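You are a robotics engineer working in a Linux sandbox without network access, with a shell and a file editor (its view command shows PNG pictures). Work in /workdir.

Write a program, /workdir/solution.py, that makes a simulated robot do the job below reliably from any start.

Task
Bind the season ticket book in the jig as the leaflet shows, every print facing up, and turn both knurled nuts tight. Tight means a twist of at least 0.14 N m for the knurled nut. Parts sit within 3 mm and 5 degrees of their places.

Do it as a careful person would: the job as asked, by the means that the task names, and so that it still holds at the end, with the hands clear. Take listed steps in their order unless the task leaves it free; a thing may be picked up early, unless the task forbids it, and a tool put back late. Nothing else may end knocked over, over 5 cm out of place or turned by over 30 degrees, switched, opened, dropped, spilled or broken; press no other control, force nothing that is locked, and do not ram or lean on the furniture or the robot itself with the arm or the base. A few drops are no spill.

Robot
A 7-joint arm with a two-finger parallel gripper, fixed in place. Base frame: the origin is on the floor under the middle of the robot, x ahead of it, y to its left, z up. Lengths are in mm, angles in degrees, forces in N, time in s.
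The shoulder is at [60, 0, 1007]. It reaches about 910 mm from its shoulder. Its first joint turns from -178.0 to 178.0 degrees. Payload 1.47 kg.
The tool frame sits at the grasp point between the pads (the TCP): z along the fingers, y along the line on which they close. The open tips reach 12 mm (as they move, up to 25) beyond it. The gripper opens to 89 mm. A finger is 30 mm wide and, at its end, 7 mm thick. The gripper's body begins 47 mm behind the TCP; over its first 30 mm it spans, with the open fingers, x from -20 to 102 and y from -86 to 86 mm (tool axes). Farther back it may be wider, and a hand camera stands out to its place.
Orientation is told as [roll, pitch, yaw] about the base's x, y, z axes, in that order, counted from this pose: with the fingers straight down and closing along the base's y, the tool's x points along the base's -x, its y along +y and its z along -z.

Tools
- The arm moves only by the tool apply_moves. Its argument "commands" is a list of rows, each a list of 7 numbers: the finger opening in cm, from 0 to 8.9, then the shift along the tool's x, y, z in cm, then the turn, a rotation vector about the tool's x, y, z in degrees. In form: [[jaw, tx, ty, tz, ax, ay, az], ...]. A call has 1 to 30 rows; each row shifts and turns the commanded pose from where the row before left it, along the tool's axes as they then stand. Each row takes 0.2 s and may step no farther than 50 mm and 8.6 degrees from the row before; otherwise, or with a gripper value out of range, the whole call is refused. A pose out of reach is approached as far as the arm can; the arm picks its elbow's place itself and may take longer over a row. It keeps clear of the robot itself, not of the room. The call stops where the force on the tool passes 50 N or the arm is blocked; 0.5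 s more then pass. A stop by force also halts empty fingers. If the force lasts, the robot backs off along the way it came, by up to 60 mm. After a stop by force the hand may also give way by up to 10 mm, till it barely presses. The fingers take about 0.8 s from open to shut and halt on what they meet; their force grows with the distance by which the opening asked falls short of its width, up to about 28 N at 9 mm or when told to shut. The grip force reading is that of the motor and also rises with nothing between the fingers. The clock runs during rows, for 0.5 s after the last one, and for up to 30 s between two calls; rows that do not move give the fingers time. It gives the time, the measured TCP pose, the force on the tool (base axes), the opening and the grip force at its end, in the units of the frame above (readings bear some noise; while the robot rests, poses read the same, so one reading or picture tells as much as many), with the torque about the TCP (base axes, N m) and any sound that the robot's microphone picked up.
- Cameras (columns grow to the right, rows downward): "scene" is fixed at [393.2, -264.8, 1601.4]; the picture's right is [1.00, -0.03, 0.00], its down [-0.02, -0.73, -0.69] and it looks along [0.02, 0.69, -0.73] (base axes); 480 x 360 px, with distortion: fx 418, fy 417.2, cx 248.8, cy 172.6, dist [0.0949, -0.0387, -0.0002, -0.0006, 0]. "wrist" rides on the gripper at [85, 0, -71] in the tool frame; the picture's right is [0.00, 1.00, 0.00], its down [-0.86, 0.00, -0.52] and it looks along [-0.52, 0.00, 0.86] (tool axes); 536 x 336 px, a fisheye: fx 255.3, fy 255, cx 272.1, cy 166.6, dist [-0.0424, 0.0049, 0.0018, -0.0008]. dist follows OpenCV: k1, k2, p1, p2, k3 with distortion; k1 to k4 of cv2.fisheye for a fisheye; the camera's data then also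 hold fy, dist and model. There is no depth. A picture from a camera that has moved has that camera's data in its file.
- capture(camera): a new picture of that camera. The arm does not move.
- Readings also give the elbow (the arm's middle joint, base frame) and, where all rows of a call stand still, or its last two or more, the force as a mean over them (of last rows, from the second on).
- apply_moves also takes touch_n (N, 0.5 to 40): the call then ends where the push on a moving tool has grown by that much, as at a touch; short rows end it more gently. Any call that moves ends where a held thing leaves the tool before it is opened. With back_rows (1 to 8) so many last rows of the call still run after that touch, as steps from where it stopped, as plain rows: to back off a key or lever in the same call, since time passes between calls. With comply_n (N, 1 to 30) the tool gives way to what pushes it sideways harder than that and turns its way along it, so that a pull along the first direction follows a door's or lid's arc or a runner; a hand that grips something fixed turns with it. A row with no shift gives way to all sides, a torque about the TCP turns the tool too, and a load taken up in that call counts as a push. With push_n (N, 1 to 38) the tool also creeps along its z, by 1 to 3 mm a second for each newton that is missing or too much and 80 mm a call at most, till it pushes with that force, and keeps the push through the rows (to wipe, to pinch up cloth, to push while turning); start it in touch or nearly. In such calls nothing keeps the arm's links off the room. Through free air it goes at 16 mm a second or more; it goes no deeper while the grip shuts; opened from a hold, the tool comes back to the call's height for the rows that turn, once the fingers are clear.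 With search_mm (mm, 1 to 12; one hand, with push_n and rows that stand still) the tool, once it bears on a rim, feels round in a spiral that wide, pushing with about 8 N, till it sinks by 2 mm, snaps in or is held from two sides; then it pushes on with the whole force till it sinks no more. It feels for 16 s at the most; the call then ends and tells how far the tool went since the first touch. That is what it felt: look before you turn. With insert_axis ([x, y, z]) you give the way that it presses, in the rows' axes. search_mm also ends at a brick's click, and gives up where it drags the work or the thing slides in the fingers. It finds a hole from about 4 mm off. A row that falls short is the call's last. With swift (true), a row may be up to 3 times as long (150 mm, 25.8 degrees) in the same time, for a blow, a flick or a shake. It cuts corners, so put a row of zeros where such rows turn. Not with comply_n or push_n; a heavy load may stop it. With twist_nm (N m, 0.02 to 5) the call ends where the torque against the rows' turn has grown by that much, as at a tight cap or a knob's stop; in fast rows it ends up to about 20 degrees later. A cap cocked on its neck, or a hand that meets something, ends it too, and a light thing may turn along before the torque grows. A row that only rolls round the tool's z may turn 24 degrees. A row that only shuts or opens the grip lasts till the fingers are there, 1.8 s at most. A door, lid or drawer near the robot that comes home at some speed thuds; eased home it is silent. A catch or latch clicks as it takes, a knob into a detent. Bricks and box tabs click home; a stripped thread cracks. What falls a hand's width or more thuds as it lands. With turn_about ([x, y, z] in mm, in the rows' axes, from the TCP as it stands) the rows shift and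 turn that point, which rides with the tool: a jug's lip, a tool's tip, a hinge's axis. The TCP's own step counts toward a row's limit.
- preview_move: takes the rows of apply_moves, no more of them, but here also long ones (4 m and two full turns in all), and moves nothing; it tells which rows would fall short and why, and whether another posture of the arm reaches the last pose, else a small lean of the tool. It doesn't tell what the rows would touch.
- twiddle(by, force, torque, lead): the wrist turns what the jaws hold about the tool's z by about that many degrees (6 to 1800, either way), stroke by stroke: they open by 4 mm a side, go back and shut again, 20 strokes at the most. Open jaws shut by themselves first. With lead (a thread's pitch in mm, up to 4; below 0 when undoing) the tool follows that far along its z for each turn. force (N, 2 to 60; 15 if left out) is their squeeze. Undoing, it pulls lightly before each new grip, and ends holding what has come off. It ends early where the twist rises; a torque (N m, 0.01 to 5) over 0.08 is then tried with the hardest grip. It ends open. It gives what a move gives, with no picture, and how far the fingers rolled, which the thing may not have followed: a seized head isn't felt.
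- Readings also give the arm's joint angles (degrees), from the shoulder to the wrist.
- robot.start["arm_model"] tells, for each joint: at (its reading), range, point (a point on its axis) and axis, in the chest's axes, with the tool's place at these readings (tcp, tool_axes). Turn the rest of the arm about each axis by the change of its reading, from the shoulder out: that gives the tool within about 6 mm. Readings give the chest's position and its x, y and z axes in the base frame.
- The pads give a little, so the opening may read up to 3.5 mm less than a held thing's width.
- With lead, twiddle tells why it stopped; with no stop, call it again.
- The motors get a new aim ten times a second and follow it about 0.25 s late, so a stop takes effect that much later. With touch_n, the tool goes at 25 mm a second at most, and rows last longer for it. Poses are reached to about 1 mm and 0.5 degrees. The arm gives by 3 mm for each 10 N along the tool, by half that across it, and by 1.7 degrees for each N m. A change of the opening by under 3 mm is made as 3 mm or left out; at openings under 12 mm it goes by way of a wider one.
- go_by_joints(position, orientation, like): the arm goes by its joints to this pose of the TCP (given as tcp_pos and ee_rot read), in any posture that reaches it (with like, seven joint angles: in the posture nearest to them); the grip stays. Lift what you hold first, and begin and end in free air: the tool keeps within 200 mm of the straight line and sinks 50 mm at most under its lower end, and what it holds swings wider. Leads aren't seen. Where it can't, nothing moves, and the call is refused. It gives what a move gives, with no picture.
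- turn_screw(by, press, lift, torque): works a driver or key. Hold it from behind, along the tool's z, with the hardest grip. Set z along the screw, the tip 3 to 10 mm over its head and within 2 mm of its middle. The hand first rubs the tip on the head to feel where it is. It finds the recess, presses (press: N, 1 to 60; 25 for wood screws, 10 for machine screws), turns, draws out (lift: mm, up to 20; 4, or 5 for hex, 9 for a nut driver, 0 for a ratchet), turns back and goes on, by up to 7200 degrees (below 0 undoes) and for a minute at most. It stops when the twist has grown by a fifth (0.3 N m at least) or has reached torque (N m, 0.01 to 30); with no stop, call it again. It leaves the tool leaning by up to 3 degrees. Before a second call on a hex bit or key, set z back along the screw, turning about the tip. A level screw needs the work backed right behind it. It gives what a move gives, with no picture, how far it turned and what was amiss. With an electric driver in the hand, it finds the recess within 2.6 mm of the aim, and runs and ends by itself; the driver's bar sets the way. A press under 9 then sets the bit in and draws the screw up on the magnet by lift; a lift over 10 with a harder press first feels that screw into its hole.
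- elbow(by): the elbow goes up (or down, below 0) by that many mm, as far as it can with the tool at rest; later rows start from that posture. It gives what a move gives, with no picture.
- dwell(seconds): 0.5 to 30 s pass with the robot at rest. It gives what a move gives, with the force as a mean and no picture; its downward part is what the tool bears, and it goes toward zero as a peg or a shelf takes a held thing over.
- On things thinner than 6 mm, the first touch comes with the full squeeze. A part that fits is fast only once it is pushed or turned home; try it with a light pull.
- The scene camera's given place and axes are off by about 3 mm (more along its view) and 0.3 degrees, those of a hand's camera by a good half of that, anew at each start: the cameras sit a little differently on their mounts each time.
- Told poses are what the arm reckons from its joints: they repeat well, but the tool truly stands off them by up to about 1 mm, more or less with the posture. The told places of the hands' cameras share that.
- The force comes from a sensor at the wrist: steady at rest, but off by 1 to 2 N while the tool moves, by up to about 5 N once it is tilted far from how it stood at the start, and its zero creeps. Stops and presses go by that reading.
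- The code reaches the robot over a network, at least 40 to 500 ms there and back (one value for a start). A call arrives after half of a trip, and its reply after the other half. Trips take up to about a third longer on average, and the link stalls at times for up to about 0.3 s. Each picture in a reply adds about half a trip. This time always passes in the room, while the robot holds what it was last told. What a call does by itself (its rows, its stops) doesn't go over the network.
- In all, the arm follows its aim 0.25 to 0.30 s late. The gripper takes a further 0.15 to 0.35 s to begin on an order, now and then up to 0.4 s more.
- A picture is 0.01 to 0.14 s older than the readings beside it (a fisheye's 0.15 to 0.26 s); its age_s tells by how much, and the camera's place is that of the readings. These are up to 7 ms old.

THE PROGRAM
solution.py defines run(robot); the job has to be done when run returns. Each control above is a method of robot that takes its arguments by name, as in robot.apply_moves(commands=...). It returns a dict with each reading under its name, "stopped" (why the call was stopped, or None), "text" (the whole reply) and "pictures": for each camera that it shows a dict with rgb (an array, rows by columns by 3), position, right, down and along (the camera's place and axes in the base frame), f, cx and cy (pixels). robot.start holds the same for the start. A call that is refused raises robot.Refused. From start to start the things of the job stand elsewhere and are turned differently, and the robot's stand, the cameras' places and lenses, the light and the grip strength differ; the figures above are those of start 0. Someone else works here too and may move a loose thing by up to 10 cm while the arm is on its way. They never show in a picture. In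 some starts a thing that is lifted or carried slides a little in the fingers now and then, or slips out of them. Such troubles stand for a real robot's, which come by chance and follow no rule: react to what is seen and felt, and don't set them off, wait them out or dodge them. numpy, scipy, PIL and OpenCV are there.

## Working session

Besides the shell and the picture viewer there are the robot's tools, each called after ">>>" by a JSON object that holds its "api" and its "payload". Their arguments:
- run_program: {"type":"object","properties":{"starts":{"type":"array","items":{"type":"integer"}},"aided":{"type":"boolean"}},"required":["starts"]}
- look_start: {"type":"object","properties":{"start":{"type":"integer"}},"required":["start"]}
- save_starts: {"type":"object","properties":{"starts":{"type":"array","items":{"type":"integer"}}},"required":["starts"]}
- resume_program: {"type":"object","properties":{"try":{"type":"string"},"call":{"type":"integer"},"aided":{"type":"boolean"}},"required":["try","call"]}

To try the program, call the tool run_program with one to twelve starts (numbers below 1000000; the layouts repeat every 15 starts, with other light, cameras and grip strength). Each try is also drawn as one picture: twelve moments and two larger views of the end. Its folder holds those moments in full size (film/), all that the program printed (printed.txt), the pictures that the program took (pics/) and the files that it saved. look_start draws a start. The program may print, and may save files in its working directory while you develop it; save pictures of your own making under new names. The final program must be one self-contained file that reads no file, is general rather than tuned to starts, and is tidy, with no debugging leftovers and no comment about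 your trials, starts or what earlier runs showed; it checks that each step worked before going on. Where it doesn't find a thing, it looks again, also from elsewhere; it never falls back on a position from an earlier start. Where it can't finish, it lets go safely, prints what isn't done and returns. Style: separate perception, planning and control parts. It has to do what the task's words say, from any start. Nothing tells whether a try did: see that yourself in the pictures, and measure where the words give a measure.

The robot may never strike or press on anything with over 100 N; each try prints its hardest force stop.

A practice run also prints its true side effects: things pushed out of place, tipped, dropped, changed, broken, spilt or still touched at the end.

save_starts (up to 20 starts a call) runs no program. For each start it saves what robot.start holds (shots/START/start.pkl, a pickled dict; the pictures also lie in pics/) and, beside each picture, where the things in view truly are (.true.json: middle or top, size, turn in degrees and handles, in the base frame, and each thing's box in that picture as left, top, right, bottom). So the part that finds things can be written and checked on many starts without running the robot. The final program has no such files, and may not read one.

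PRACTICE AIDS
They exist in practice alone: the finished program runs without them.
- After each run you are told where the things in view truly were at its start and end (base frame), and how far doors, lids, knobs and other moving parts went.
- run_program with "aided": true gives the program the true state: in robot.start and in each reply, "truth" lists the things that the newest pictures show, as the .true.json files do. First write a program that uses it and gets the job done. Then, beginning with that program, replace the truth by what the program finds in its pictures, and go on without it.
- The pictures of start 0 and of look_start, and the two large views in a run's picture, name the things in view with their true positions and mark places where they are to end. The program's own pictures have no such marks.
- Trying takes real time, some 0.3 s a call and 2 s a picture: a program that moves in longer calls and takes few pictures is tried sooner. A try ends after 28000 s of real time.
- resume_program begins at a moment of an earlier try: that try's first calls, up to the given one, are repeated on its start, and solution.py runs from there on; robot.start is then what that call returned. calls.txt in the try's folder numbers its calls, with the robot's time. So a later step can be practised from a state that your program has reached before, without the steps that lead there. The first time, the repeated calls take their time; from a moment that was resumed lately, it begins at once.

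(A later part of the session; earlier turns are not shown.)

>>> {"api": "run_program", "payload": {"starts": [98,105,106], "aided": false}}

```text
start 98: the program ran to its end; ended at 1050 s after 390 calls; force stops 0; side effects: none; picture: runs/051_start98/film.png
truly, at the start (base frame, mm): back cover middle [230.0, 616.0, 785.0], turned -49.0 degrees; green ticket pad middle [549.0, 334.0, 758.0], turned -60.0 degrees; orange ticket pad middle [52.0, 686.0, 758.0], turned -49.0 degrees; blue ticket pad middle [710.0, 231.0, 758.0], turned -60.0 degrees; black divider middle [557.0, 141.0, 756.0], turned -60.0 degrees; pink ticket pad middle [183.0, 801.0, 758.0], turned -49.0 degrees; yellow ticket pad middle [474.0, 290.0, 758.0], turned -60.0 degrees; purple ticket pad middle [165.0, 559.0, 758.0], turned -49.0 degrees; white divider middle [115.0, 742.0, 756.0], turned -49.0 degrees; front cover middle [635.0, 187.0, 756.0], turned -60.0 degrees; binding strap middle [295.0, 674.0, 756.0], turned -49.0 degrees; knurled nut middle [343.0, 441.0, 745.0], turned 178.0 degrees; knurled nut middle [527.0, 542.0, 745.0], turned -162.0 degrees; ribbed board middle [592.0, 260.0, 747.0], turned -60.0 degrees
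truly, at the end (base frame, mm): back cover middle [431.0, 503.0, 782.0], turned -45.0 degrees; green ticket pad middle [431.0, 503.0, 759.0], turned -45.0 degrees; orange ticket pad middle [432.0, 503.0, 765.0], turned -45.0 degrees; blue ticket pad middle [431.0, 504.0, 771.0], turned -45.0 degrees; black divider middle [429.0, 501.0, 775.0], turned -45.0 degrees; pink ticket pad middle [432.0, 503.0, 779.0], turned -45.0 degrees; yellow ticket pad middle [431.0, 504.0, 785.0], turned -45.0 degrees; purple ticket pad middle [432.0, 503.0, 791.0], turned -45.0 degrees; white divider middle [429.0, 501.0, 795.0], turned -45.0 degrees; front cover middle [431.0, 503.0, 797.0], turned -45.0 degrees; binding strap middle [443.0, 515.0, 800.0], turned 135.0 degrees; knurled nut middle [475.0, 482.0, 807.0], turned 104.0 degrees; knurled nut middle [411.0, 546.0, 807.0], turned 74.0 degrees; box leaflet middle [750.0, 503.0, 873.0], turned 135.0 degrees; ribbed board middle [592.0, 260.0, 747.0], turned -60.0 degrees; ticket book leaflet middle [391.0, 821.0, 873.0], turned -46.0 degrees
truly, parts that move: teal box right side turns from 90 (shut) to 0 (open) degrees: 0 at the start, 0 to 0 on the way, 0 at the end
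Setback: something is in the way of the fingers at the knurled nut.
The book is bound and both nuts are tight.

start 105: the program ran to its end; ended at 1146 s after 366 calls; force stops 0; side effects: none; picture: runs/051_start105/film.png
truly, at the start (base frame, mm): back cover middle [284.0, 500.0, 776.0], turned 13.0 degrees; green ticket pad middle [532.0, 367.0, 758.0], turned -42.0 degrees; orange ticket pad middle [-9.0, 687.0, 758.0], turned -45.0 degrees; blue ticket pad middle [717.0, 319.0, 758.0], turned -42.0 degrees; black divider middle [599.0, 186.0, 756.0], turned -42.0 degrees; pink ticket pad middle [115.0, 810.0, 758.0], turned -45.0 degrees; yellow ticket pad middle [474.0, 302.0, 758.0], turned -42.0 degrees; purple ticket pad middle [111.0, 567.0, 758.0], turned -45.0 degrees; white divider middle [51.0, 746.0, 756.0], turned -45.0 degrees; front cover middle [659.0, 254.0, 756.0], turned -42.0 degrees; binding strap middle [235.0, 689.0, 756.0], turned -45.0 degrees; knurled nut middle [355.0, 349.0, 745.0], turned 116.0 degrees; knurled nut middle [394.0, 397.0, 745.0], turned -77.0 degrees; ribbed board middle [113.0, 688.0, 747.0], turned -45.0 degrees
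truly, at the end (base frame, mm): back cover middle [396.0, 538.0, 782.0], turned -45.0 degrees; green ticket pad middle [396.0, 538.0, 759.0], turned -45.0 degrees; orange ticket pad middle [396.0, 538.0, 765.0], turned -45.0 degrees; blue ticket pad middle [397.0, 538.0, 771.0], turned -45.0 degrees; black divider middle [394.0, 535.0, 775.0], turned -45.0 degrees; pink ticket pad middle [396.0, 538.0, 779.0], turned -45.0 degrees; yellow ticket pad middle [396.0, 538.0, 785.0], turned -45.0 degrees; purple ticket pad middle [396.0, 538.0, 791.0], turned -45.0 degrees; white divider middle [393.0, 536.0, 795.0], turned -45.0 degrees; front cover middle [396.0, 538.0, 797.0], turned -45.0 degrees; binding strap middle [407.0, 549.0, 800.0], turned 135.0 degrees; knurled nut middle [375.0, 581.0, 807.0], turned -21.0 degrees; knurled nut middle [439.0, 517.0, 807.0], turned 142.0 degrees; box leaflet middle [715.0, 538.0, 873.0], turned 135.0 degrees; ribbed board middle [596.0, 310.0, 747.0], turned -42.0 degrees; ticket book leaflet middle [322.0, 898.0, 873.0], turned -52.0 degrees
truly, parts that move: teal box right front ear turns from 90 (shut) to 0 (open) degrees: -0 at the start, -0 to -0 on the way, -0 at the end
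The book is bound and both nuts are tight.

start 106: the program ran to its end; ended at 992 s after 324 calls; force stops 0; side effects: none; picture: runs/051_start106/film.png
truly, at the start (base frame, mm): back cover middle [228.0, 526.0, 785.0], turned -36.0 degrees; green ticket pad middle [530.0, 242.0, 758.0], turned -46.0 degrees; orange ticket pad middle [39.0, 555.0, 758.0], turned -36.0 degrees; blue ticket pad middle [710.0, 179.0, 758.0], turned -46.0 degrees; black divider middle [582.0, 56.0, 756.0], turned -46.0 degrees; pink ticket pad middle [141.0, 696.0, 758.0], turned -36.0 degrees; yellow ticket pad middle [467.0, 181.0, 758.0], turned -46.0 degrees; purple ticket pad middle [178.0, 455.0, 758.0], turned -36.0 degrees; white divider middle [88.0, 622.0, 756.0], turned -36.0 degrees; front cover middle [647.0, 119.0, 756.0], turned -46.0 degrees; binding strap middle [279.0, 597.0, 756.0], turned -36.0 degrees; knurled nut middle [336.0, 297.0, 745.0], turned 147.0 degrees; knurled nut middle [313.0, 333.0, 745.0], turned -130.0 degrees; ribbed board middle [159.0, 576.0, 747.0], turned -36.0 degrees
truly, at the end (base frame, mm): back cover middle [396.0, 396.0, 782.0], turned -45.0 degrees; green ticket pad middle [396.0, 396.0, 759.0], turned -45.0 degrees; orange ticket pad middle [396.0, 396.0, 765.0], turned -45.0 degrees; blue ticket pad middle [397.0, 397.0, 771.0], turned -45.0 degrees; black divider middle [394.0, 394.0, 775.0], turned -45.0 degrees; pink ticket pad middle [397.0, 397.0, 779.0], turned -45.0 degrees; yellow ticket pad middle [397.0, 397.0, 785.0], turned -45.0 degrees; purple ticket pad middle [396.0, 397.0, 791.0], turned -45.0 degrees; white divider middle [394.0, 394.0, 795.0], turned -45.0 degrees; front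 cover middle [396.0, 396.0, 797.0], turned -45.0 degrees; binding strap middle [408.0, 408.0, 800.0], turned -45.0 degrees; knurled nut middle [439.0, 376.0, 807.0], turned 9.0 degrees; knurled nut middle [376.0, 440.0, 807.0], turned 155.0 degrees; box leaflet middle [715.0, 397.0, 873.0], turned 135.0 degrees; ribbed board middle [589.0, 180.0, 747.0], turned -46.0 degrees; ticket book leaflet middle [386.0, 731.0, 873.0], turned -43.0 degrees
truly, parts that move: teal box right front ear turns from 90 (shut) to 0 (open) degrees: -0 at the start, -0 to -0 on the way, -0 at the end; teal box right back ear turns from 90 (shut) to 0 (open) degrees: 0 at the start, 0 to 0 on the way, 0 at the end
The book is bound and both nuts are tight.
```

View /workdir/runs/051_start98/film.png

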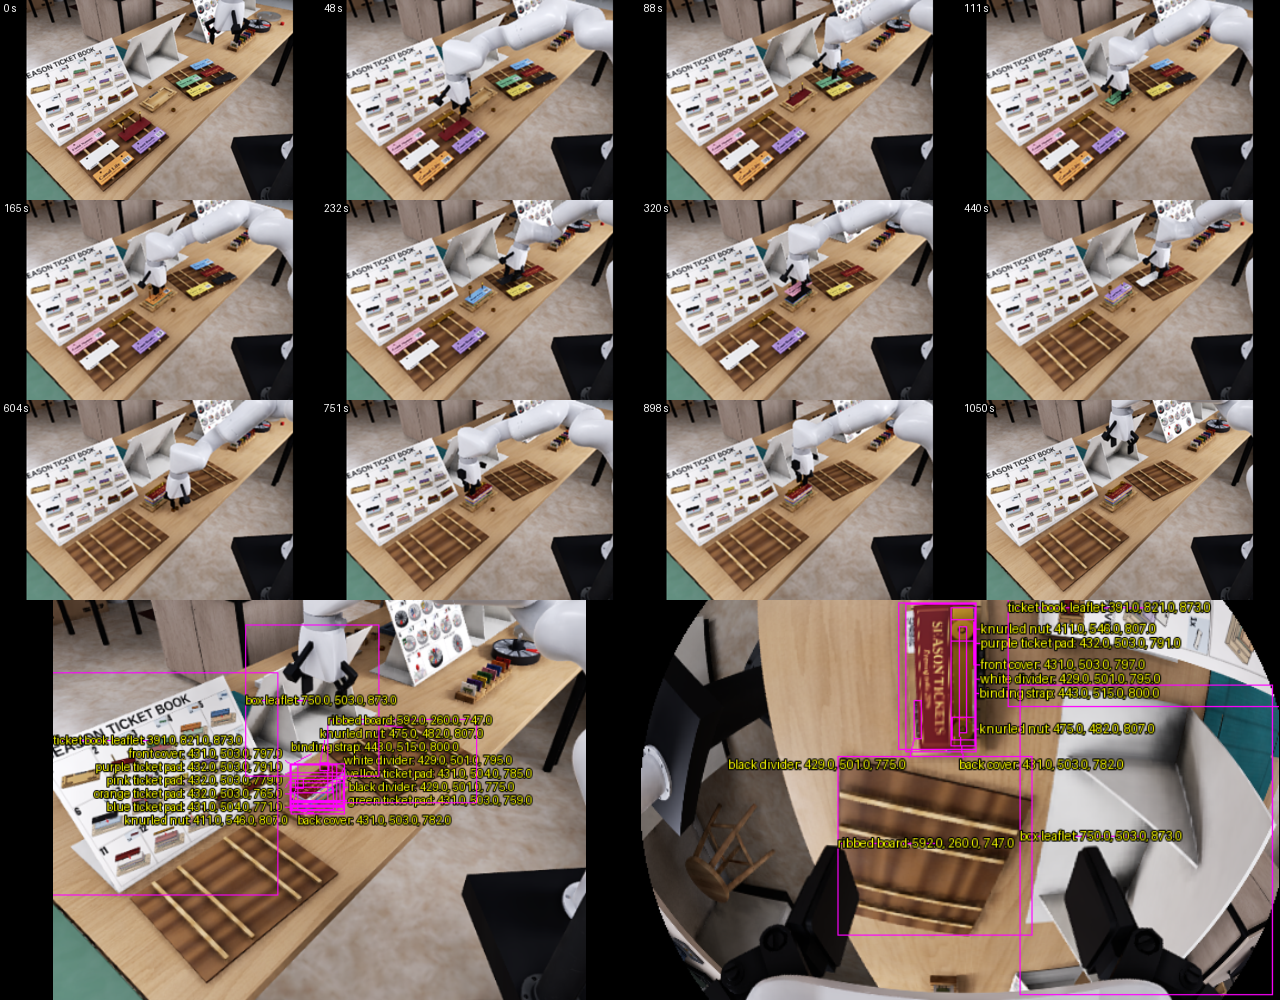

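```bash
cd /workdir; ls runs | tail -8; for r in runs/050_start* runs/049_start* runs/051_start*; do echo "== $r"; cat $r/printed.txt | tail -8; done
```

```text
049_start100
050_start103
050_start104
050_start96
050_start97
051_start105
051_start106
051_start98
== runs/050_start103
The book is bound and both nuts are tight.
== runs/050_start104
Setback: the arm was stopped on its way: stopped in row 4: the held thing left the tool; the commanded pose is now the measured one.
The book is bound and both nuts are tight.
== runs/050_start96
The book is bound and both nuts are tight.
== runs/050_start97
Setback: the arm was stopped on its way: stopped in row 9: the held thing left the tool; the commanded pose is now the measured one.
Setback: the white divider did not come up with the hand.
Setback: the white divider did not come up with the hand.
The book is bound and both nuts are tight.
== runs/049_start100
None
None
== runs/051_start105
The book is bound and both nuts are tight.
== runs/051_start106
The book is bound and both nuts are tight.
== runs/051_start98
Setback: something is in the way of the fingers at the knurled nut.
The book is bound and both nuts are tight.
```

>>> {"api": "run_program", "payload": {"starts": [107,115,117], "aided": false}}

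```text
start 107: the program ran to its end; ended at 1133 s after 325 calls; force stops 0; side effects: none; picture: runs/052_start107/film.png
truly, at the start (base frame, mm): back cover middle [533.0, 446.0, 782.0], turned 93.0 degrees; green ticket pad middle [493.0, -219.0, 758.0], turned -84.0 degrees; orange ticket pad middle [453.0, 382.0, 758.0], turned -88.0 degrees; blue ticket pad middle [596.0, -380.0, 758.0], turned -84.0 degrees; black divider middle [419.0, -397.0, 756.0], turned -84.0 degrees; pink ticket pad middle [627.0, 389.0, 758.0], turned -88.0 degrees; yellow ticket pad middle [406.0, -228.0, 758.0], turned -84.0 degrees; purple ticket pad middle [459.0, 212.0, 758.0], turned -88.0 degrees; white divider middle [536.0, 386.0, 762.0], turned -88.0 degrees; front cover middle [509.0, -389.0, 756.0], turned -84.0 degrees; binding strap middle [633.0, 219.0, 756.0], turned -88.0 degrees; knurled nut middle [720.0, 18.0, 745.0], turned 125.0 degrees; knurled nut middle [355.0, 162.0, 745.0], turned 4.0 degrees; ribbed board middle [501.0, -304.0, 747.0], turned -84.0 degrees
truly, at the end (base frame, mm): back cover middle [560.0, -1.0, 782.0], turned -90.0 degrees; green ticket pad middle [560.0, -1.0, 759.0], turned -90.0 degrees; orange ticket pad middle [561.0, 0.0, 765.0], turned -90.0 degrees; blue ticket pad middle [561.0, 0.0, 771.0], turned -90.0 degrees; black divider middle [557.0, 0.0, 775.0], turned -90.0 degrees; pink ticket pad middle [561.0, 0.0, 779.0], turned -90.0 degrees; yellow ticket pad middle [561.0, 0.0, 785.0], turned -90.0 degrees; purple ticket pad middle [561.0, -1.0, 791.0], turned -90.0 degrees; white divider middle [557.0, 0.0, 795.0], turned -90.0 degrees; front cover middle [560.0, 0.0, 797.0], turned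 -90.0 degrees; binding strap middle [577.0, -1.0, 800.0], turned 90.0 degrees; knurled nut middle [576.0, -46.0, 807.0], turned -14.0 degrees; knurled nut middle [576.0, 44.0, 807.0], turned -95.0 degrees; box leaflet middle [777.0, -243.0, 873.0], turned 92.0 degrees; ribbed board middle [501.0, -304.0, 747.0], turned -84.0 degrees; ticket book leaflet middle [799.0, 259.0, 873.0], turned -89.0 degrees
truly, parts that move: teal box right side turns from 90 (shut) to 0 (open) degrees: 0 at the start, 0 to 0 on the way, 0 at the end; teal box inner wall turns from 90 (shut) to 0 (open) degrees: -0 at the start, -0 to -0 on the way, -0 at the end; teal box right lid wing turns from 90 (shut) to 0 (open) degrees: 0 at the start, 0 to 0 on the way, 0 at the end
The book is bound and both nuts are tight.

start 115: the program ran to its end; ended at 1056 s after 350 calls; force stops 0; side effects: none; picture: runs/052_start115/film.png
truly, at the start (base frame, mm): back cover middle [397.0, 300.0, 770.0], turned -42.0 degrees; green ticket pad middle [622.0, 215.0, 758.0], turned -36.0 degrees; orange ticket pad middle [112.0, 599.0, 758.0], turned -35.0 degrees; blue ticket pad middle [810.0, 184.0, 758.0], turned -36.0 degrees; black divider middle [705.0, 41.0, 756.0], turned -36.0 degrees; pink ticket pad middle [212.0, 741.0, 758.0], turned -35.0 degrees; yellow ticket pad middle [570.0, 145.0, 758.0], turned -36.0 degrees; purple ticket pad middle [251.0, 501.0, 758.0], turned -35.0 degrees; white divider middle [160.0, 667.0, 756.0], turned -35.0 degrees; front cover middle [758.0, 114.0, 756.0], turned -36.0 degrees; binding strap middle [351.0, 643.0, 756.0], turned -35.0 degrees; knurled nut middle [619.0, 412.0, 745.0], turned 165.0 degrees; knurled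 nut middle [363.0, 436.0, 745.0], turned -18.0 degrees; ribbed board middle [690.0, 165.0, 747.0], turned -36.0 degrees
truly, at the end (base frame, mm): back cover middle [502.0, 431.0, 782.0], turned -45.0 degrees; green ticket pad middle [502.0, 431.0, 759.0], turned -45.0 degrees; orange ticket pad middle [502.0, 432.0, 765.0], turned -46.0 degrees; blue ticket pad middle [503.0, 431.0, 771.0], turned -46.0 degrees; black divider middle [500.0, 429.0, 775.0], turned -46.0 degrees; pink ticket pad middle [502.0, 432.0, 779.0], turned -45.0 degrees; yellow ticket pad middle [502.0, 432.0, 785.0], turned -45.0 degrees; purple ticket pad middle [502.0, 432.0, 791.0], turned -45.0 degrees; white divider middle [500.0, 429.0, 795.0], turned -45.0 degrees; front cover middle [502.0, 432.0, 797.0], turned -46.0 degrees; binding strap middle [513.0, 443.0, 800.0], turned -46.0 degrees; knurled nut middle [545.0, 411.0, 807.0], turned -95.0 degrees; knurled nut middle [482.0, 475.0, 807.0], turned -95.0 degrees; box leaflet middle [821.0, 432.0, 873.0], turned 135.0 degrees; ticket book leaflet middle [502.0, 753.0, 873.0], turned -44.0 degrees; ribbed board middle [690.0, 165.0, 747.0], turned -36.0 degrees
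truly, parts that move: teal box right lid wing turns from 90 (shut) to 0 (open) degrees: 0 at the start, 0 to 0 on the way, 0 at the end
The book is bound and both nuts are tight.

start 117: the program ran to its end; ended at 1051 s after 343 calls; force stops 0; side effects: none; picture: runs/052_start117/film.png
truly, at the start (base frame, mm): back cover middle [389.0, 415.0, 777.0], turned 17.0 degrees; green ticket pad middle [577.0, 305.0, 758.0], turned -46.0 degrees; orange ticket pad middle [105.0, 648.0, 758.0], turned -46.0 degrees; blue ticket pad middle [758.0, 245.0, 758.0], turned -46.0 degrees; black divider middle [631.0, 121.0, 756.0], turned -46.0 degrees; pink ticket pad middle [230.0, 769.0, 758.0], turned -46.0 degrees; yellow ticket pad middle [515.0, 245.0, 758.0], turned -46.0 degrees; purple ticket pad middle [223.0, 526.0, 758.0], turned -46.0 degrees; white divider middle [165.0, 706.0, 756.0], turned -46.0 degrees; front cover middle [696.0, 184.0, 756.0], turned -46.0 degrees; binding strap middle [348.0, 647.0, 756.0], turned -46.0 degrees; knurled nut middle [374.0, 348.0, 745.0], turned -70.0 degrees; knurled nut middle [460.0, 562.0, 745.0], turned 30.0 degrees; ribbed board middle [636.0, 245.0, 747.0], turned -46.0 degrees
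truly, at the end (base frame, mm): back cover middle [467.0, 467.0, 782.0], turned -45.0 degrees; green ticket pad middle [467.0, 467.0, 759.0], turned -45.0 degrees; orange ticket pad middle [467.0, 467.0, 765.0], turned -45.0 degrees; blue ticket pad middle [467.0, 467.0, 771.0], turned -45.0 degrees; black divider middle [465.0, 464.0, 775.0], turned -45.0 degrees; pink ticket pad middle [467.0, 467.0, 779.0], turned -45.0 degrees; yellow ticket pad middle [467.0, 467.0, 785.0], turned -45.0 degrees; purple ticket pad middle [468.0, 467.0, 791.0], turned -45.0 degrees; white divider middle [464.0, 464.0, 795.0], turned -44.0 degrees; front cover middle [467.0, 466.0, 797.0], turned -45.0 degrees; binding strap middle [479.0, 478.0, 800.0], turned -45.0 degrees; knurled nut middle [446.0, 510.0, 807.0], turned 157.0 degrees; knurled nut middle [510.0, 447.0, 807.0], turned 99.0 degrees; box leaflet middle [786.0, 468.0, 873.0], turned 135.0 degrees; ribbed board middle [636.0, 245.0, 747.0], turned -46.0 degrees; ticket book leaflet middle [450.0, 793.0, 873.0], turned -43.0 degrees
truly, parts that move: teal box right back ear turns from 90 (shut) to 0 (open) degrees: 0 at the start, 0 to 0 on the way, 0 at the end
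The book is bound and both nuts are tight.
```

```bash
cd /workdir; cmp solution.py /tmp/solution_050.py && echo same
for r in runs/050_start* runs/051_start* runs/052_start*; do echo "== $r  pics: $(ls $r/pics/*.png | wc -l)"; grep -i twiddle $r/calls.txt | cut -c1-260 | tail -4; done
echo; grep -nE "open\(|pickle|truth|\.save|imwrite|start [0-9]|trial|debug|TODO" solution.py; head -30 solution.py; cat dev/show.py | head -40
```

```text
same
== runs/050_start103  pics: 36
327 854.4 s twiddle
329 906.0 s twiddle
331 957.6 s twiddle
333 994.7 s twiddle
== runs/050_start104  pics: 49
391 1002.1 s twiddle
393 1052.0 s twiddle
395 1101.7 s twiddle
397 1137.9 s twiddle
== runs/050_start96  pics: 38
336 910.4 s twiddle
338 963.0 s twiddle
340 1014.8 s twiddle
342 1052.3 s twiddle
== runs/050_start97  pics: 68
418 1085.9 s twiddle
420 1137.2 s twiddle
422 1189.7 s twiddle
424 1226.3 s twiddle
== runs/051_start105  pics: 40
353 983.8 s twiddle
355 1035.9 s twiddle
357 1088.4 s twiddle
359 1126.3 s twiddle
== runs/051_start106  pics: 34
311 837.4 s twiddle
313 888.0 s twiddle
315 938.5 s twiddle
317 974.7 s twiddle
== runs/051_start98  pics: 48
377 897.8 s twiddle
379 948.0 s twiddle
381 997.0 s twiddle
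383 1033.4 s twiddle
== runs/052_start107  pics: 40
312 973.2 s twiddle
314 1024.8 s twiddle
316 1076.0 s twiddle
318 1113.8 s twiddle
== runs/052_start115  pics: 38
337 900.0 s twiddle
339 951.4 s twiddle
341 1001.9 s twiddle
343 1039.2 s twiddle
== runs/052_start117  pics: 39
330 896.2 s twiddle
332 946.9 s twiddle
334 997.7 s twiddle
336 1033.6 s twiddle

"""Bind the season ticket book: back cover into the jig, the sheets and the strap onto its posts, two nuts on top.

The file has four parts: geometry, perception, planning and control. Lengths are in mm, angles in degrees, and a
pose is a 4 x 4 matrix. The frame of a sheet, a cover or the strap lies on its top face, midway between its holes
(or posts), with x along its length and y towards the bound edge.
"""
from collections import namedtuple
from contextlib import suppress
from copy import copy
from itertools import islice

import cv2
import numpy as np
from scipy.spatial.transform import Rotation


# ---------------------------------------------------------------------------------------------------------------
# Geometry
# ---------------------------------------------------------------------------------------------------------------

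FINGERS_DOWN = np.diag([-1.0, 1.0, -1.0, 1.0])


def shift(x=0.0, y=0.0, z=0.0):
    pose = np.eye(4)
    pose[:3, 3] = x, y, z
    return pose


def turn(x=0.0, y=0.0, z=0.0):
import sys,pickle,cv2,numpy as np
def load(f):
    d=pickle.load(open(f,'rb'))
    if 'pic' in d: return d['pic']
    p=d['pictures']; return list(p.values())[0] if len(p)==1 else p['wrist']
def sheet(out,ims,cols):
    ims=list(ims)
    while len(ims)%cols: ims.append(ims[0]*0)
    cv2.imwrite(out,np.vstack([np.hstack(ims[i:i+cols]) for i in range(0,len(ims),cols)]))
if __name__=='__main__':
    out,sc,cols=sys.argv[1],float(sys.argv[2]),int(sys.argv[3])
    ims=[cv2.resize((load(f)['rgb'][...,::-1] if f.endswith('pkl') else cv2.imread(f)),(int(536*sc),int(336*sc)),interpolation=cv2.INTER_CUBIC if sc>1 else cv2.INTER_AREA) for f in sys.argv[4:]]
    for im,f in zip(ims,sys.argv[4:]): cv2.putText(im,f.split('/')[-1][:-4],(2,12),0,.45,(0,255,255))
    sheet(out,ims,cols)
```

```bash
cd /workdir; ls runs/050_start97/pics | head -12; ls runs/050_start97; sed -n 1,12p runs/050_start97/calls.txt | cut -c1-220; grep -n "left the tool" runs/050_start97/calls.txt runs/050_start104/calls.txt | cut -c1-260
```

```text
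000_scene.json
000_scene.png
000_wrist.json
000_wrist.png
004_wrist.json
004_wrist.png
006_wrist.json
006_wrist.png
009_wrist.json
009_wrist.png
011_wrist.json
011_wrist.png
calls.txt
film
film.png
pics
printed.txt
solution.py
1 3.7 s go_by_joints
2 5.9 s apply_moves
3 6.0 s capture
4 8.9 s apply_moves
5 9.0 s capture
6 11.9 s apply_moves
7 11.9 s capture
8 14.0 s apply_moves
9 14.1 s capture
10 16.8 s apply_moves
11 16.9 s capture
12 19.6 s apply_moves
```

```bash
cd /workdir; python3 dev/show.py /tmp/s97.png 0.42 8 $(ls runs/050_start97/pics/*_wrist.png); python3 dev/show.py /tmp/s104.png 0.48 7 $(ls runs/050_start104/pics/*_wrist.png); grep -n "twiddle" -B22 -A22 solution.py | sed -n 1,150p
```

```text
1071-        return self.move(raised(self.aim, -by), step, touch_n=touch)
1072-
1073-    def feel(self, radius=2.0):
1074-        """Push lightly and circle, so that what is under the tool finds its way over a rim. Returns whether it did."""
1075-        self.follow([self.aim], push_n=4.0, search_mm=radius)
1076-        return "it sank" in self.stopped
1077-
1078-    def press(self, target, force):
1079-        """Press lightly with the shut fingers on what lies about a pose. Returns the height of their tips."""
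1080-        self.rise()
1081-        self.jaw = 0.0
1082-        self.travel(at_height(target, CARRY_HEIGHT))
1083-        self.lower(CARRY_HEIGHT - tip_depth(0.0) - target[2, 3] + 3.0)
1084-        self.follow([self.aim], rest=4, push_n=force)
1085-        return self.pose[2, 3] - tip_depth(0.0)
1086-
1087-    def grip(self, jaw, **options):
1088-        self.jaw = float(jaw)
1089-        self.follow([self.aim], **options)
1090-
1091-    def twist(self, by):
1092-        """Turn a nut on its thread. Returns whether it has come tight."""
1093:        self.call(self.robot.twiddle, by=by, force=15.0, torque=TIGHT, lead=THREAD_PITCH)
1094-        self.aim, self.jaw = self.pose, self.opening
1095-        return "rose to the torque asked" in self.stopped
1096-
1097-    def reposture(self, target):
1098-        """Go to a pose in the plain posture, if the arm can: elbow up, the arm in one upright plane."""
1099-        like = [bearing(target), 10.0, 0.0, 100.0, 0.0, 70.0, wrist_spin(target)]
1100-        angles = Rotation.from_matrix((target @ FINGERS_DOWN)[:3, :3]).as_euler("xyz", degrees=True)
1101-        self.aim = target
1102-        with suppress(Trouble):
1103-            self.call(self.robot.go_by_joints, position=place(target).tolist(), orientation=angles.tolist(), like=like)
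1104-
1105-
1106-class Job:
1107-    """Binds the book, step by step."""
1108-
1109-    def __init__(self, robot):
1110-        self.arm = Arm(robot)
1111-        scene = camera_pose(robot.start["pictures"]["scene"])
1112-        self.ahead = bearing(scene @ shift(z=(TABLE - scene[2, 3]) / scene[2, 2]))
1113-        self.views, self.emptied, self.surveys = [], [], 0
1114-        self.free_ribs, self.free_table = [], []
1115-        self.jig = self.posts = self.stack = None
```

View /tmp/s97.png

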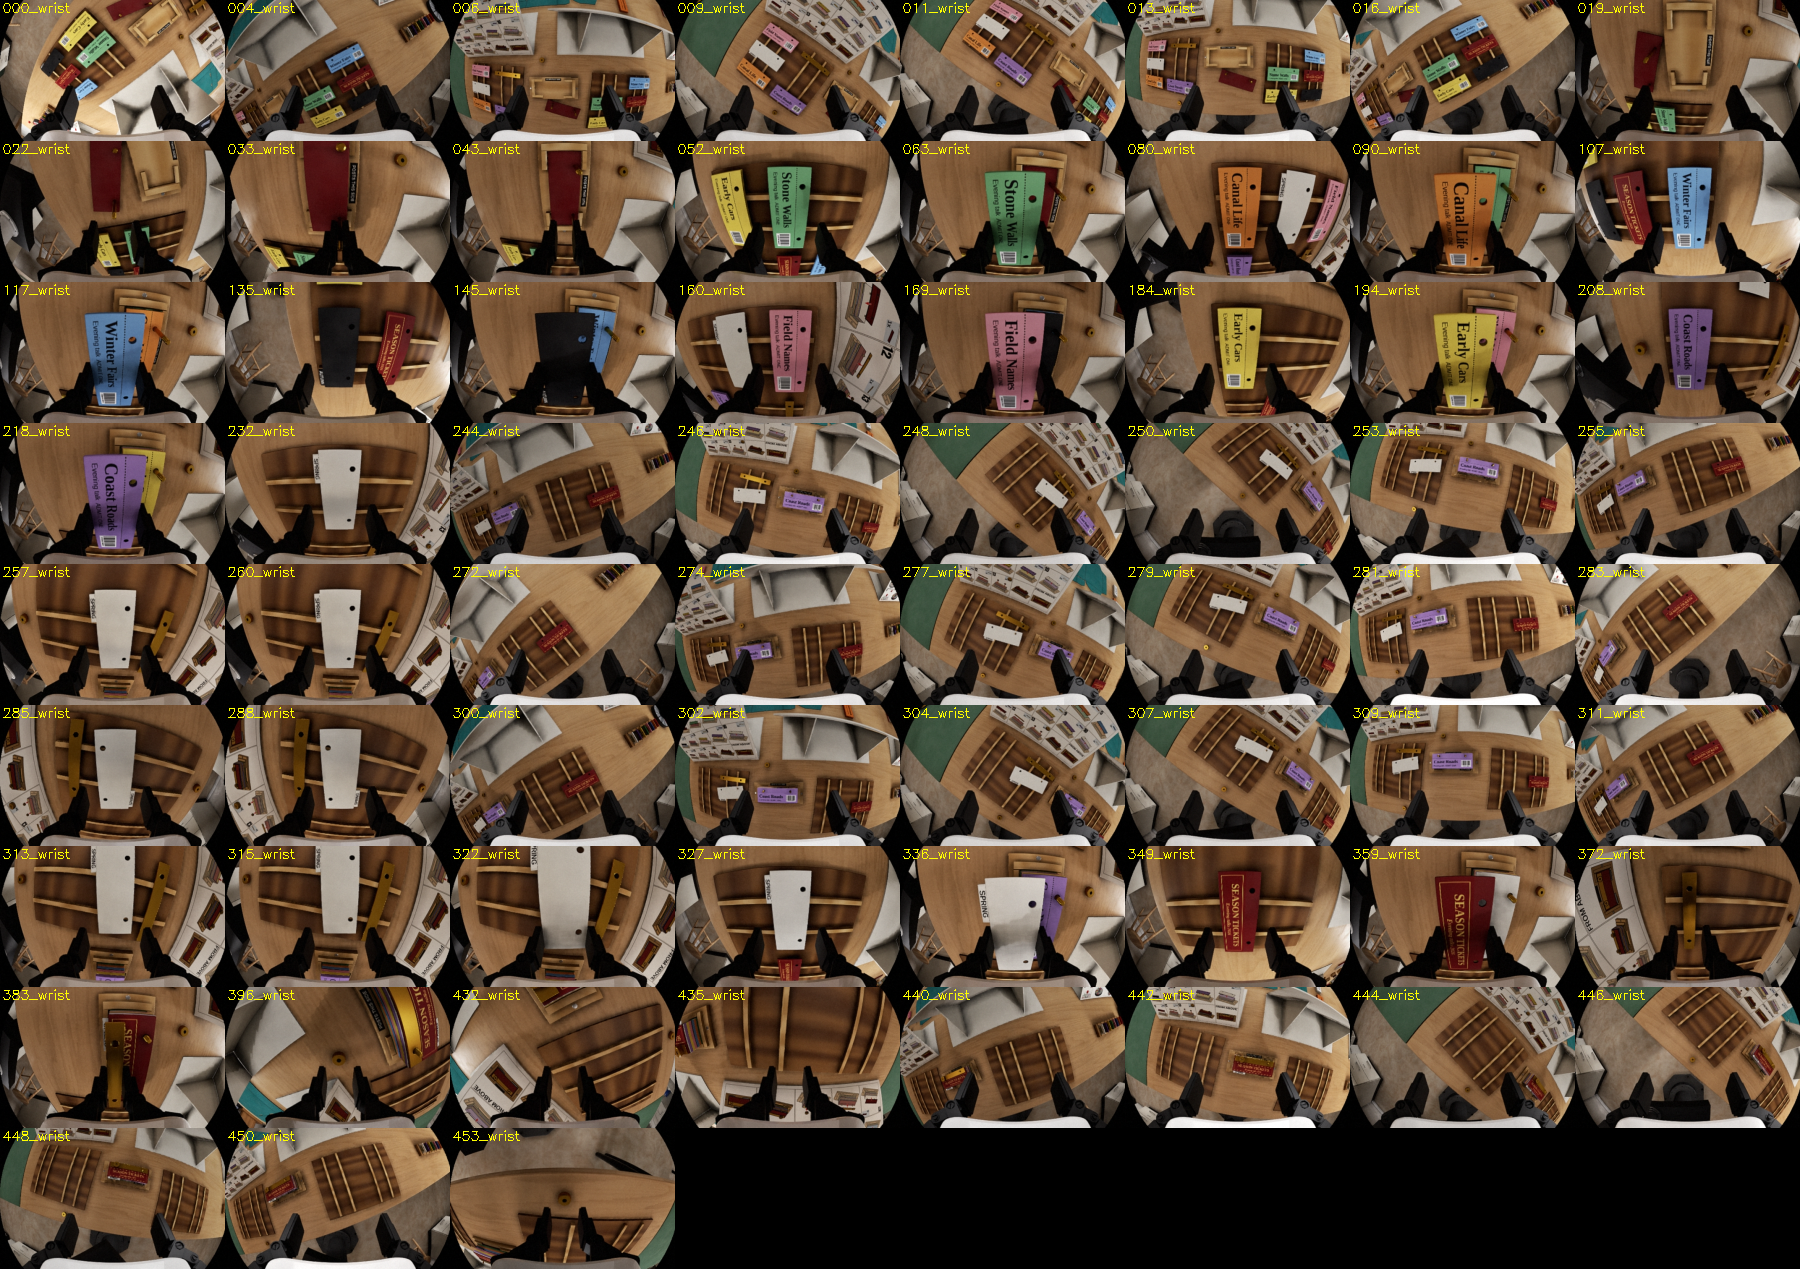

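View /tmp/s104.png

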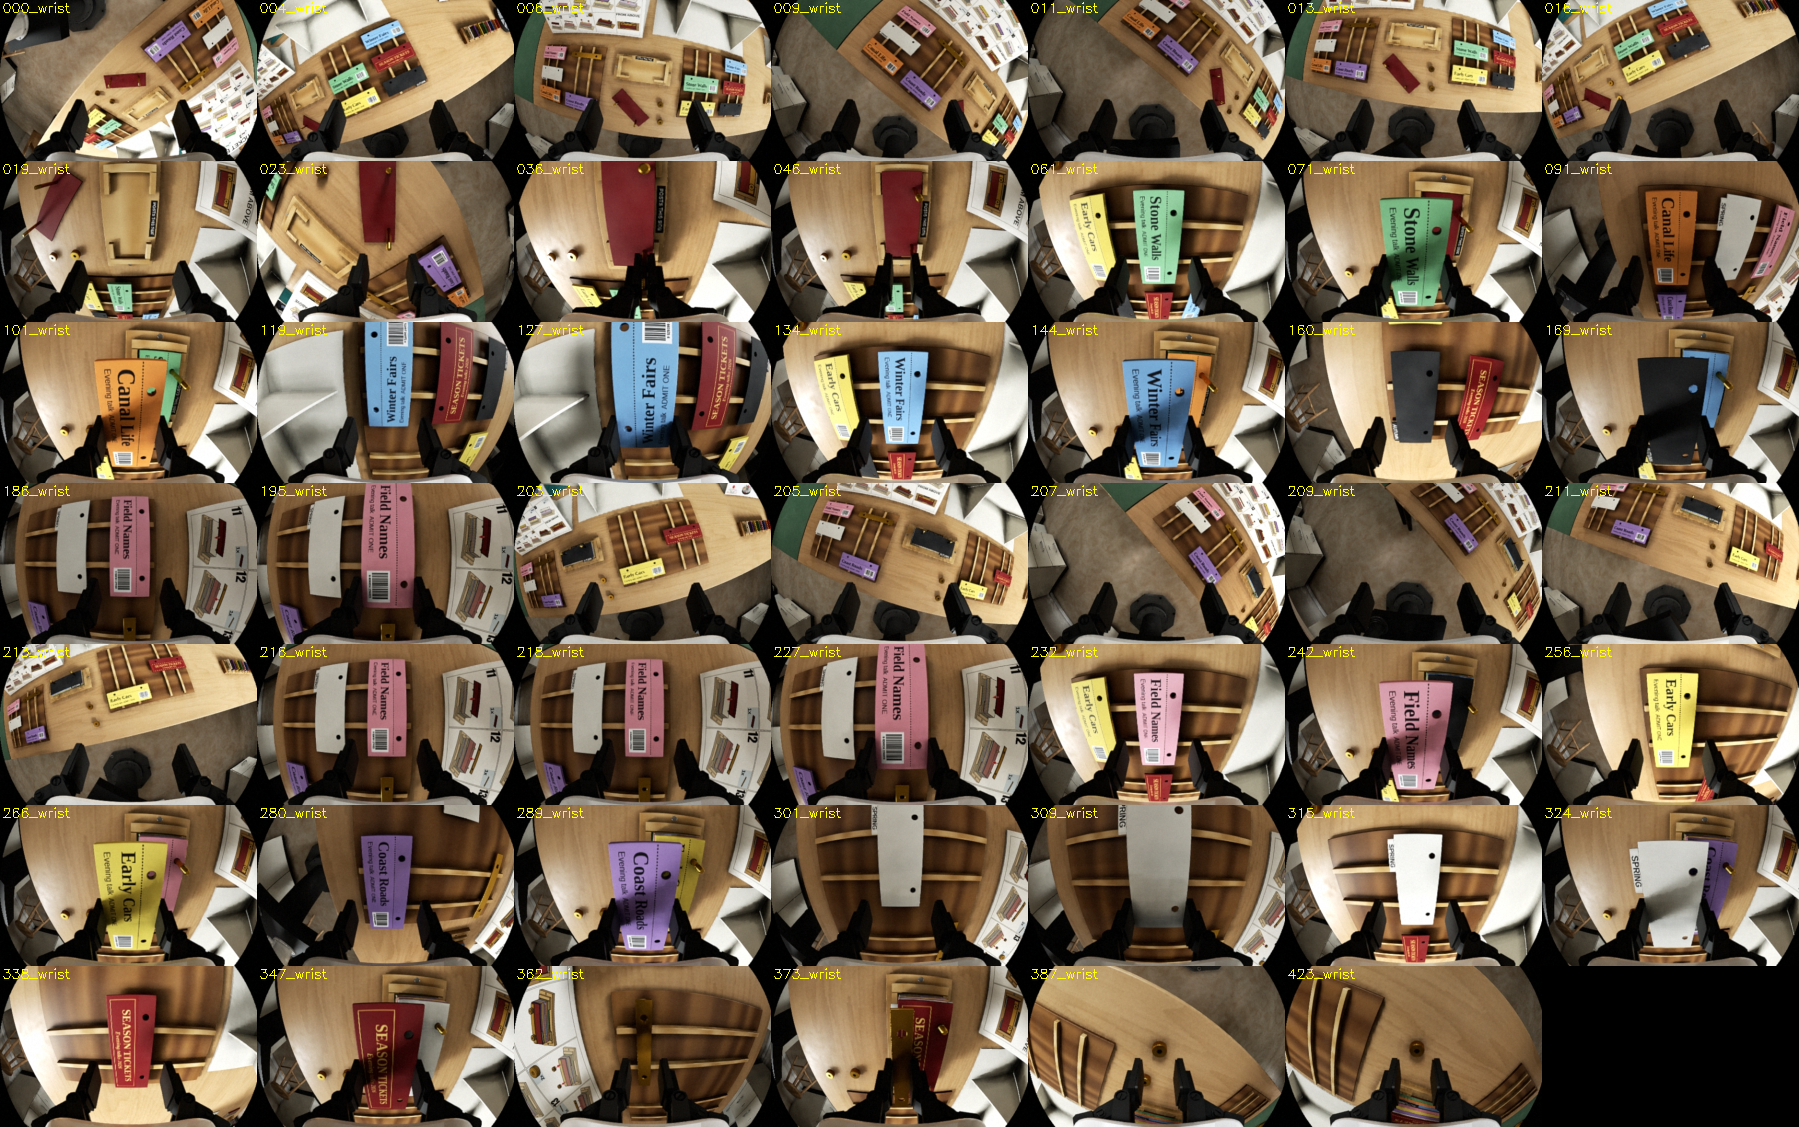

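```bash
cd /workdir; grep -n "^TIGHT" solution.py; grep -n "twist(" -B8 -A10 solution.py | sed -n 20,80p; tail -32 solution.py
for r in runs/050_start* runs/051_start* runs/052_start*; do cmp -s $r/solution.py solution.py && echo "$r same file"; done
python3 - <<'E'
import cv2,glob,numpy as np
ims=[]
for r in sorted(glob.glob('/workdir/runs/05[012]_start*')):
    im=cv2.imread(r+'/film.png')[600:]
    im=cv2.resize(im,(896,280),interpolation=cv2.INTER_AREA)
    cv2.putText(im,r.split('_')[-1],(2,16),0,.6,(0,255,255),2); ims.append(im)
cv2.imwrite('/tmp/ends.png',np.vstack([np.hstack(ims[i:i+2]) for i in range(0,10,2)]))
E
```

```text
998:TIGHT = 0.2
--
1386-        arm.move(self.at_post(x, NUT_CLEARANCE), step=4.0, touch_n=3.0)
1387-        arm.grip(2 * NUT_RADIUS - 8.0)
1388-        found = abs(arm.opening - 2 * NUT_RADIUS) < 3.5
1389-        arm.grip(2 * NUT_RADIUS + 12.0)
1390-        return found
1391-
1392-    def turn_nut(self, by):
1393-        """Turn the nut that is between the fingers. Returns whether it has come tight."""
1394:        tight = self.arm.twist(by)
1395-        if self.arm.opening < 2 * NUT_RADIUS:
1396-            raise Trouble("the nut has come off the post")
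1397-        return tight
1398-
1399-    def nut_is_in(self, on_tip, unladen):
1400-        """Whether the held nut, which touches the post, goes onto it under a light push or can be felt onto it.
1401-        A nut that has caught takes the book along, so in doubt it is lifted by less than the jig's walls are high."""
1402-        arm = self.arm
1403-        arm.follow([arm.aim], rest=4, push_n=4.0)
1404-        pushed = arm.pose[2, 3]
        self.again, self.misses = False, 0
        for _ in range(ATTEMPTS):
            try:
                if self.again:
                    self.recover()
                return step(*arguments)
            except Trouble as trouble:
                print(f"Setback: {trouble}.")
                self.again, reason = True, str(trouble)
        return reason

    def leave(self):
        """Put down whatever is still held and lift the open hand clear."""
        try:
            self.recover()
            self.arm.jaw = FULL_OPENING
            self.arm.rise(1000.0)
        except Trouble as trouble:
            print(f"The hand could not be cleared: {trouble}.")


def run(robot):
    job = Job(robot)
    steps = job.steps()
    for index, (_, step, *arguments) in enumerate(steps):
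        reason = job.attempt(step, *arguments)
        if reason:
            print(f"Stopped, because {reason}. Not done: {', '.join(name for name, *_ in steps[index:])}.")
            break
    else:
        print("The book is bound and both nuts are tight.")
    job.leave()
runs/050_start103 same file
runs/050_start104 same file
runs/050_start96 same file
runs/050_start97 same file
runs/051_start105 same file
runs/051_start106 same file
runs/051_start98 same file
runs/052_start107 same file
runs/052_start115 same file
runs/052_start117 same file
```

View /tmp/ends.png

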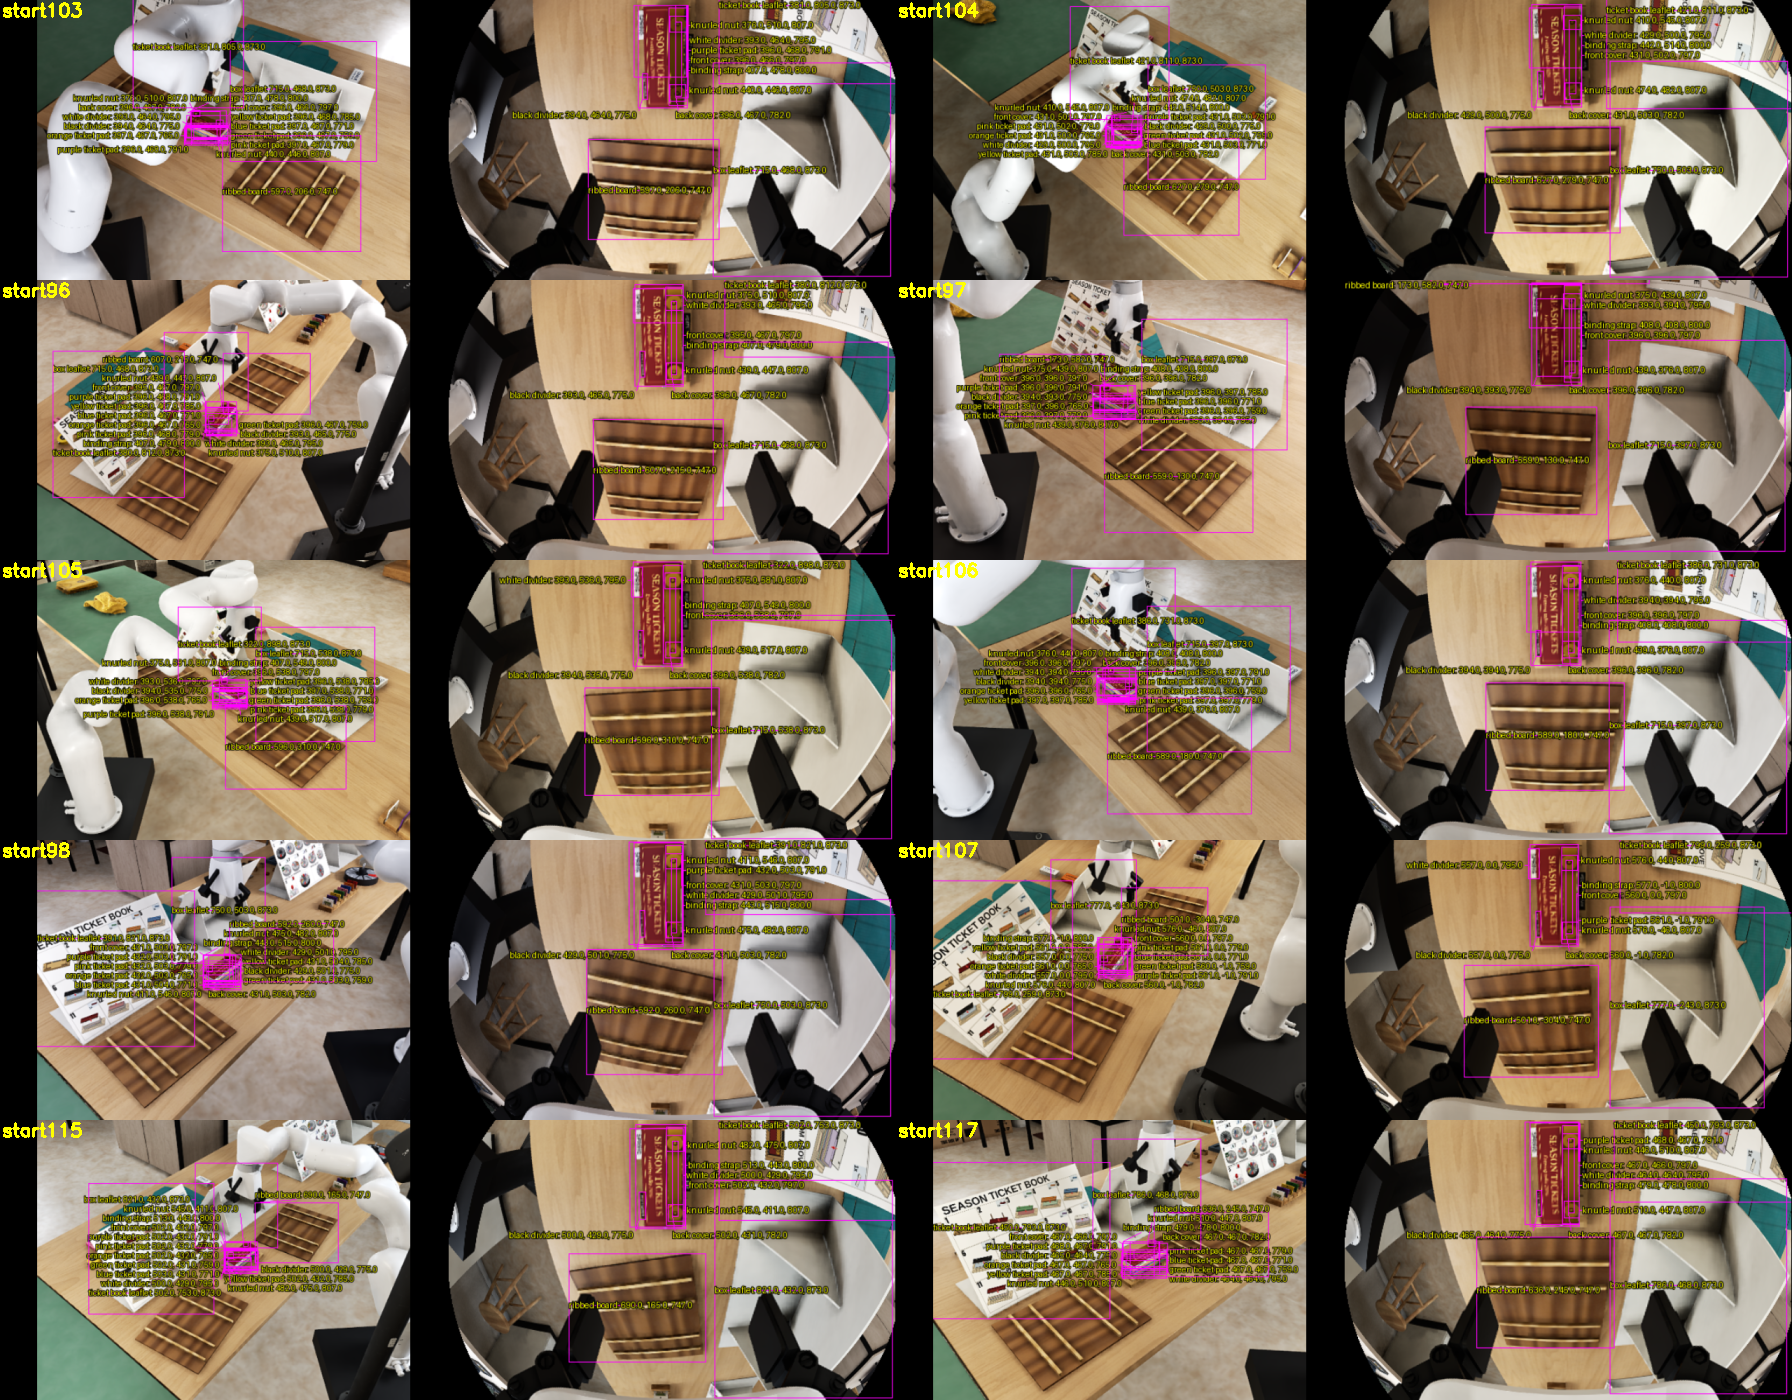

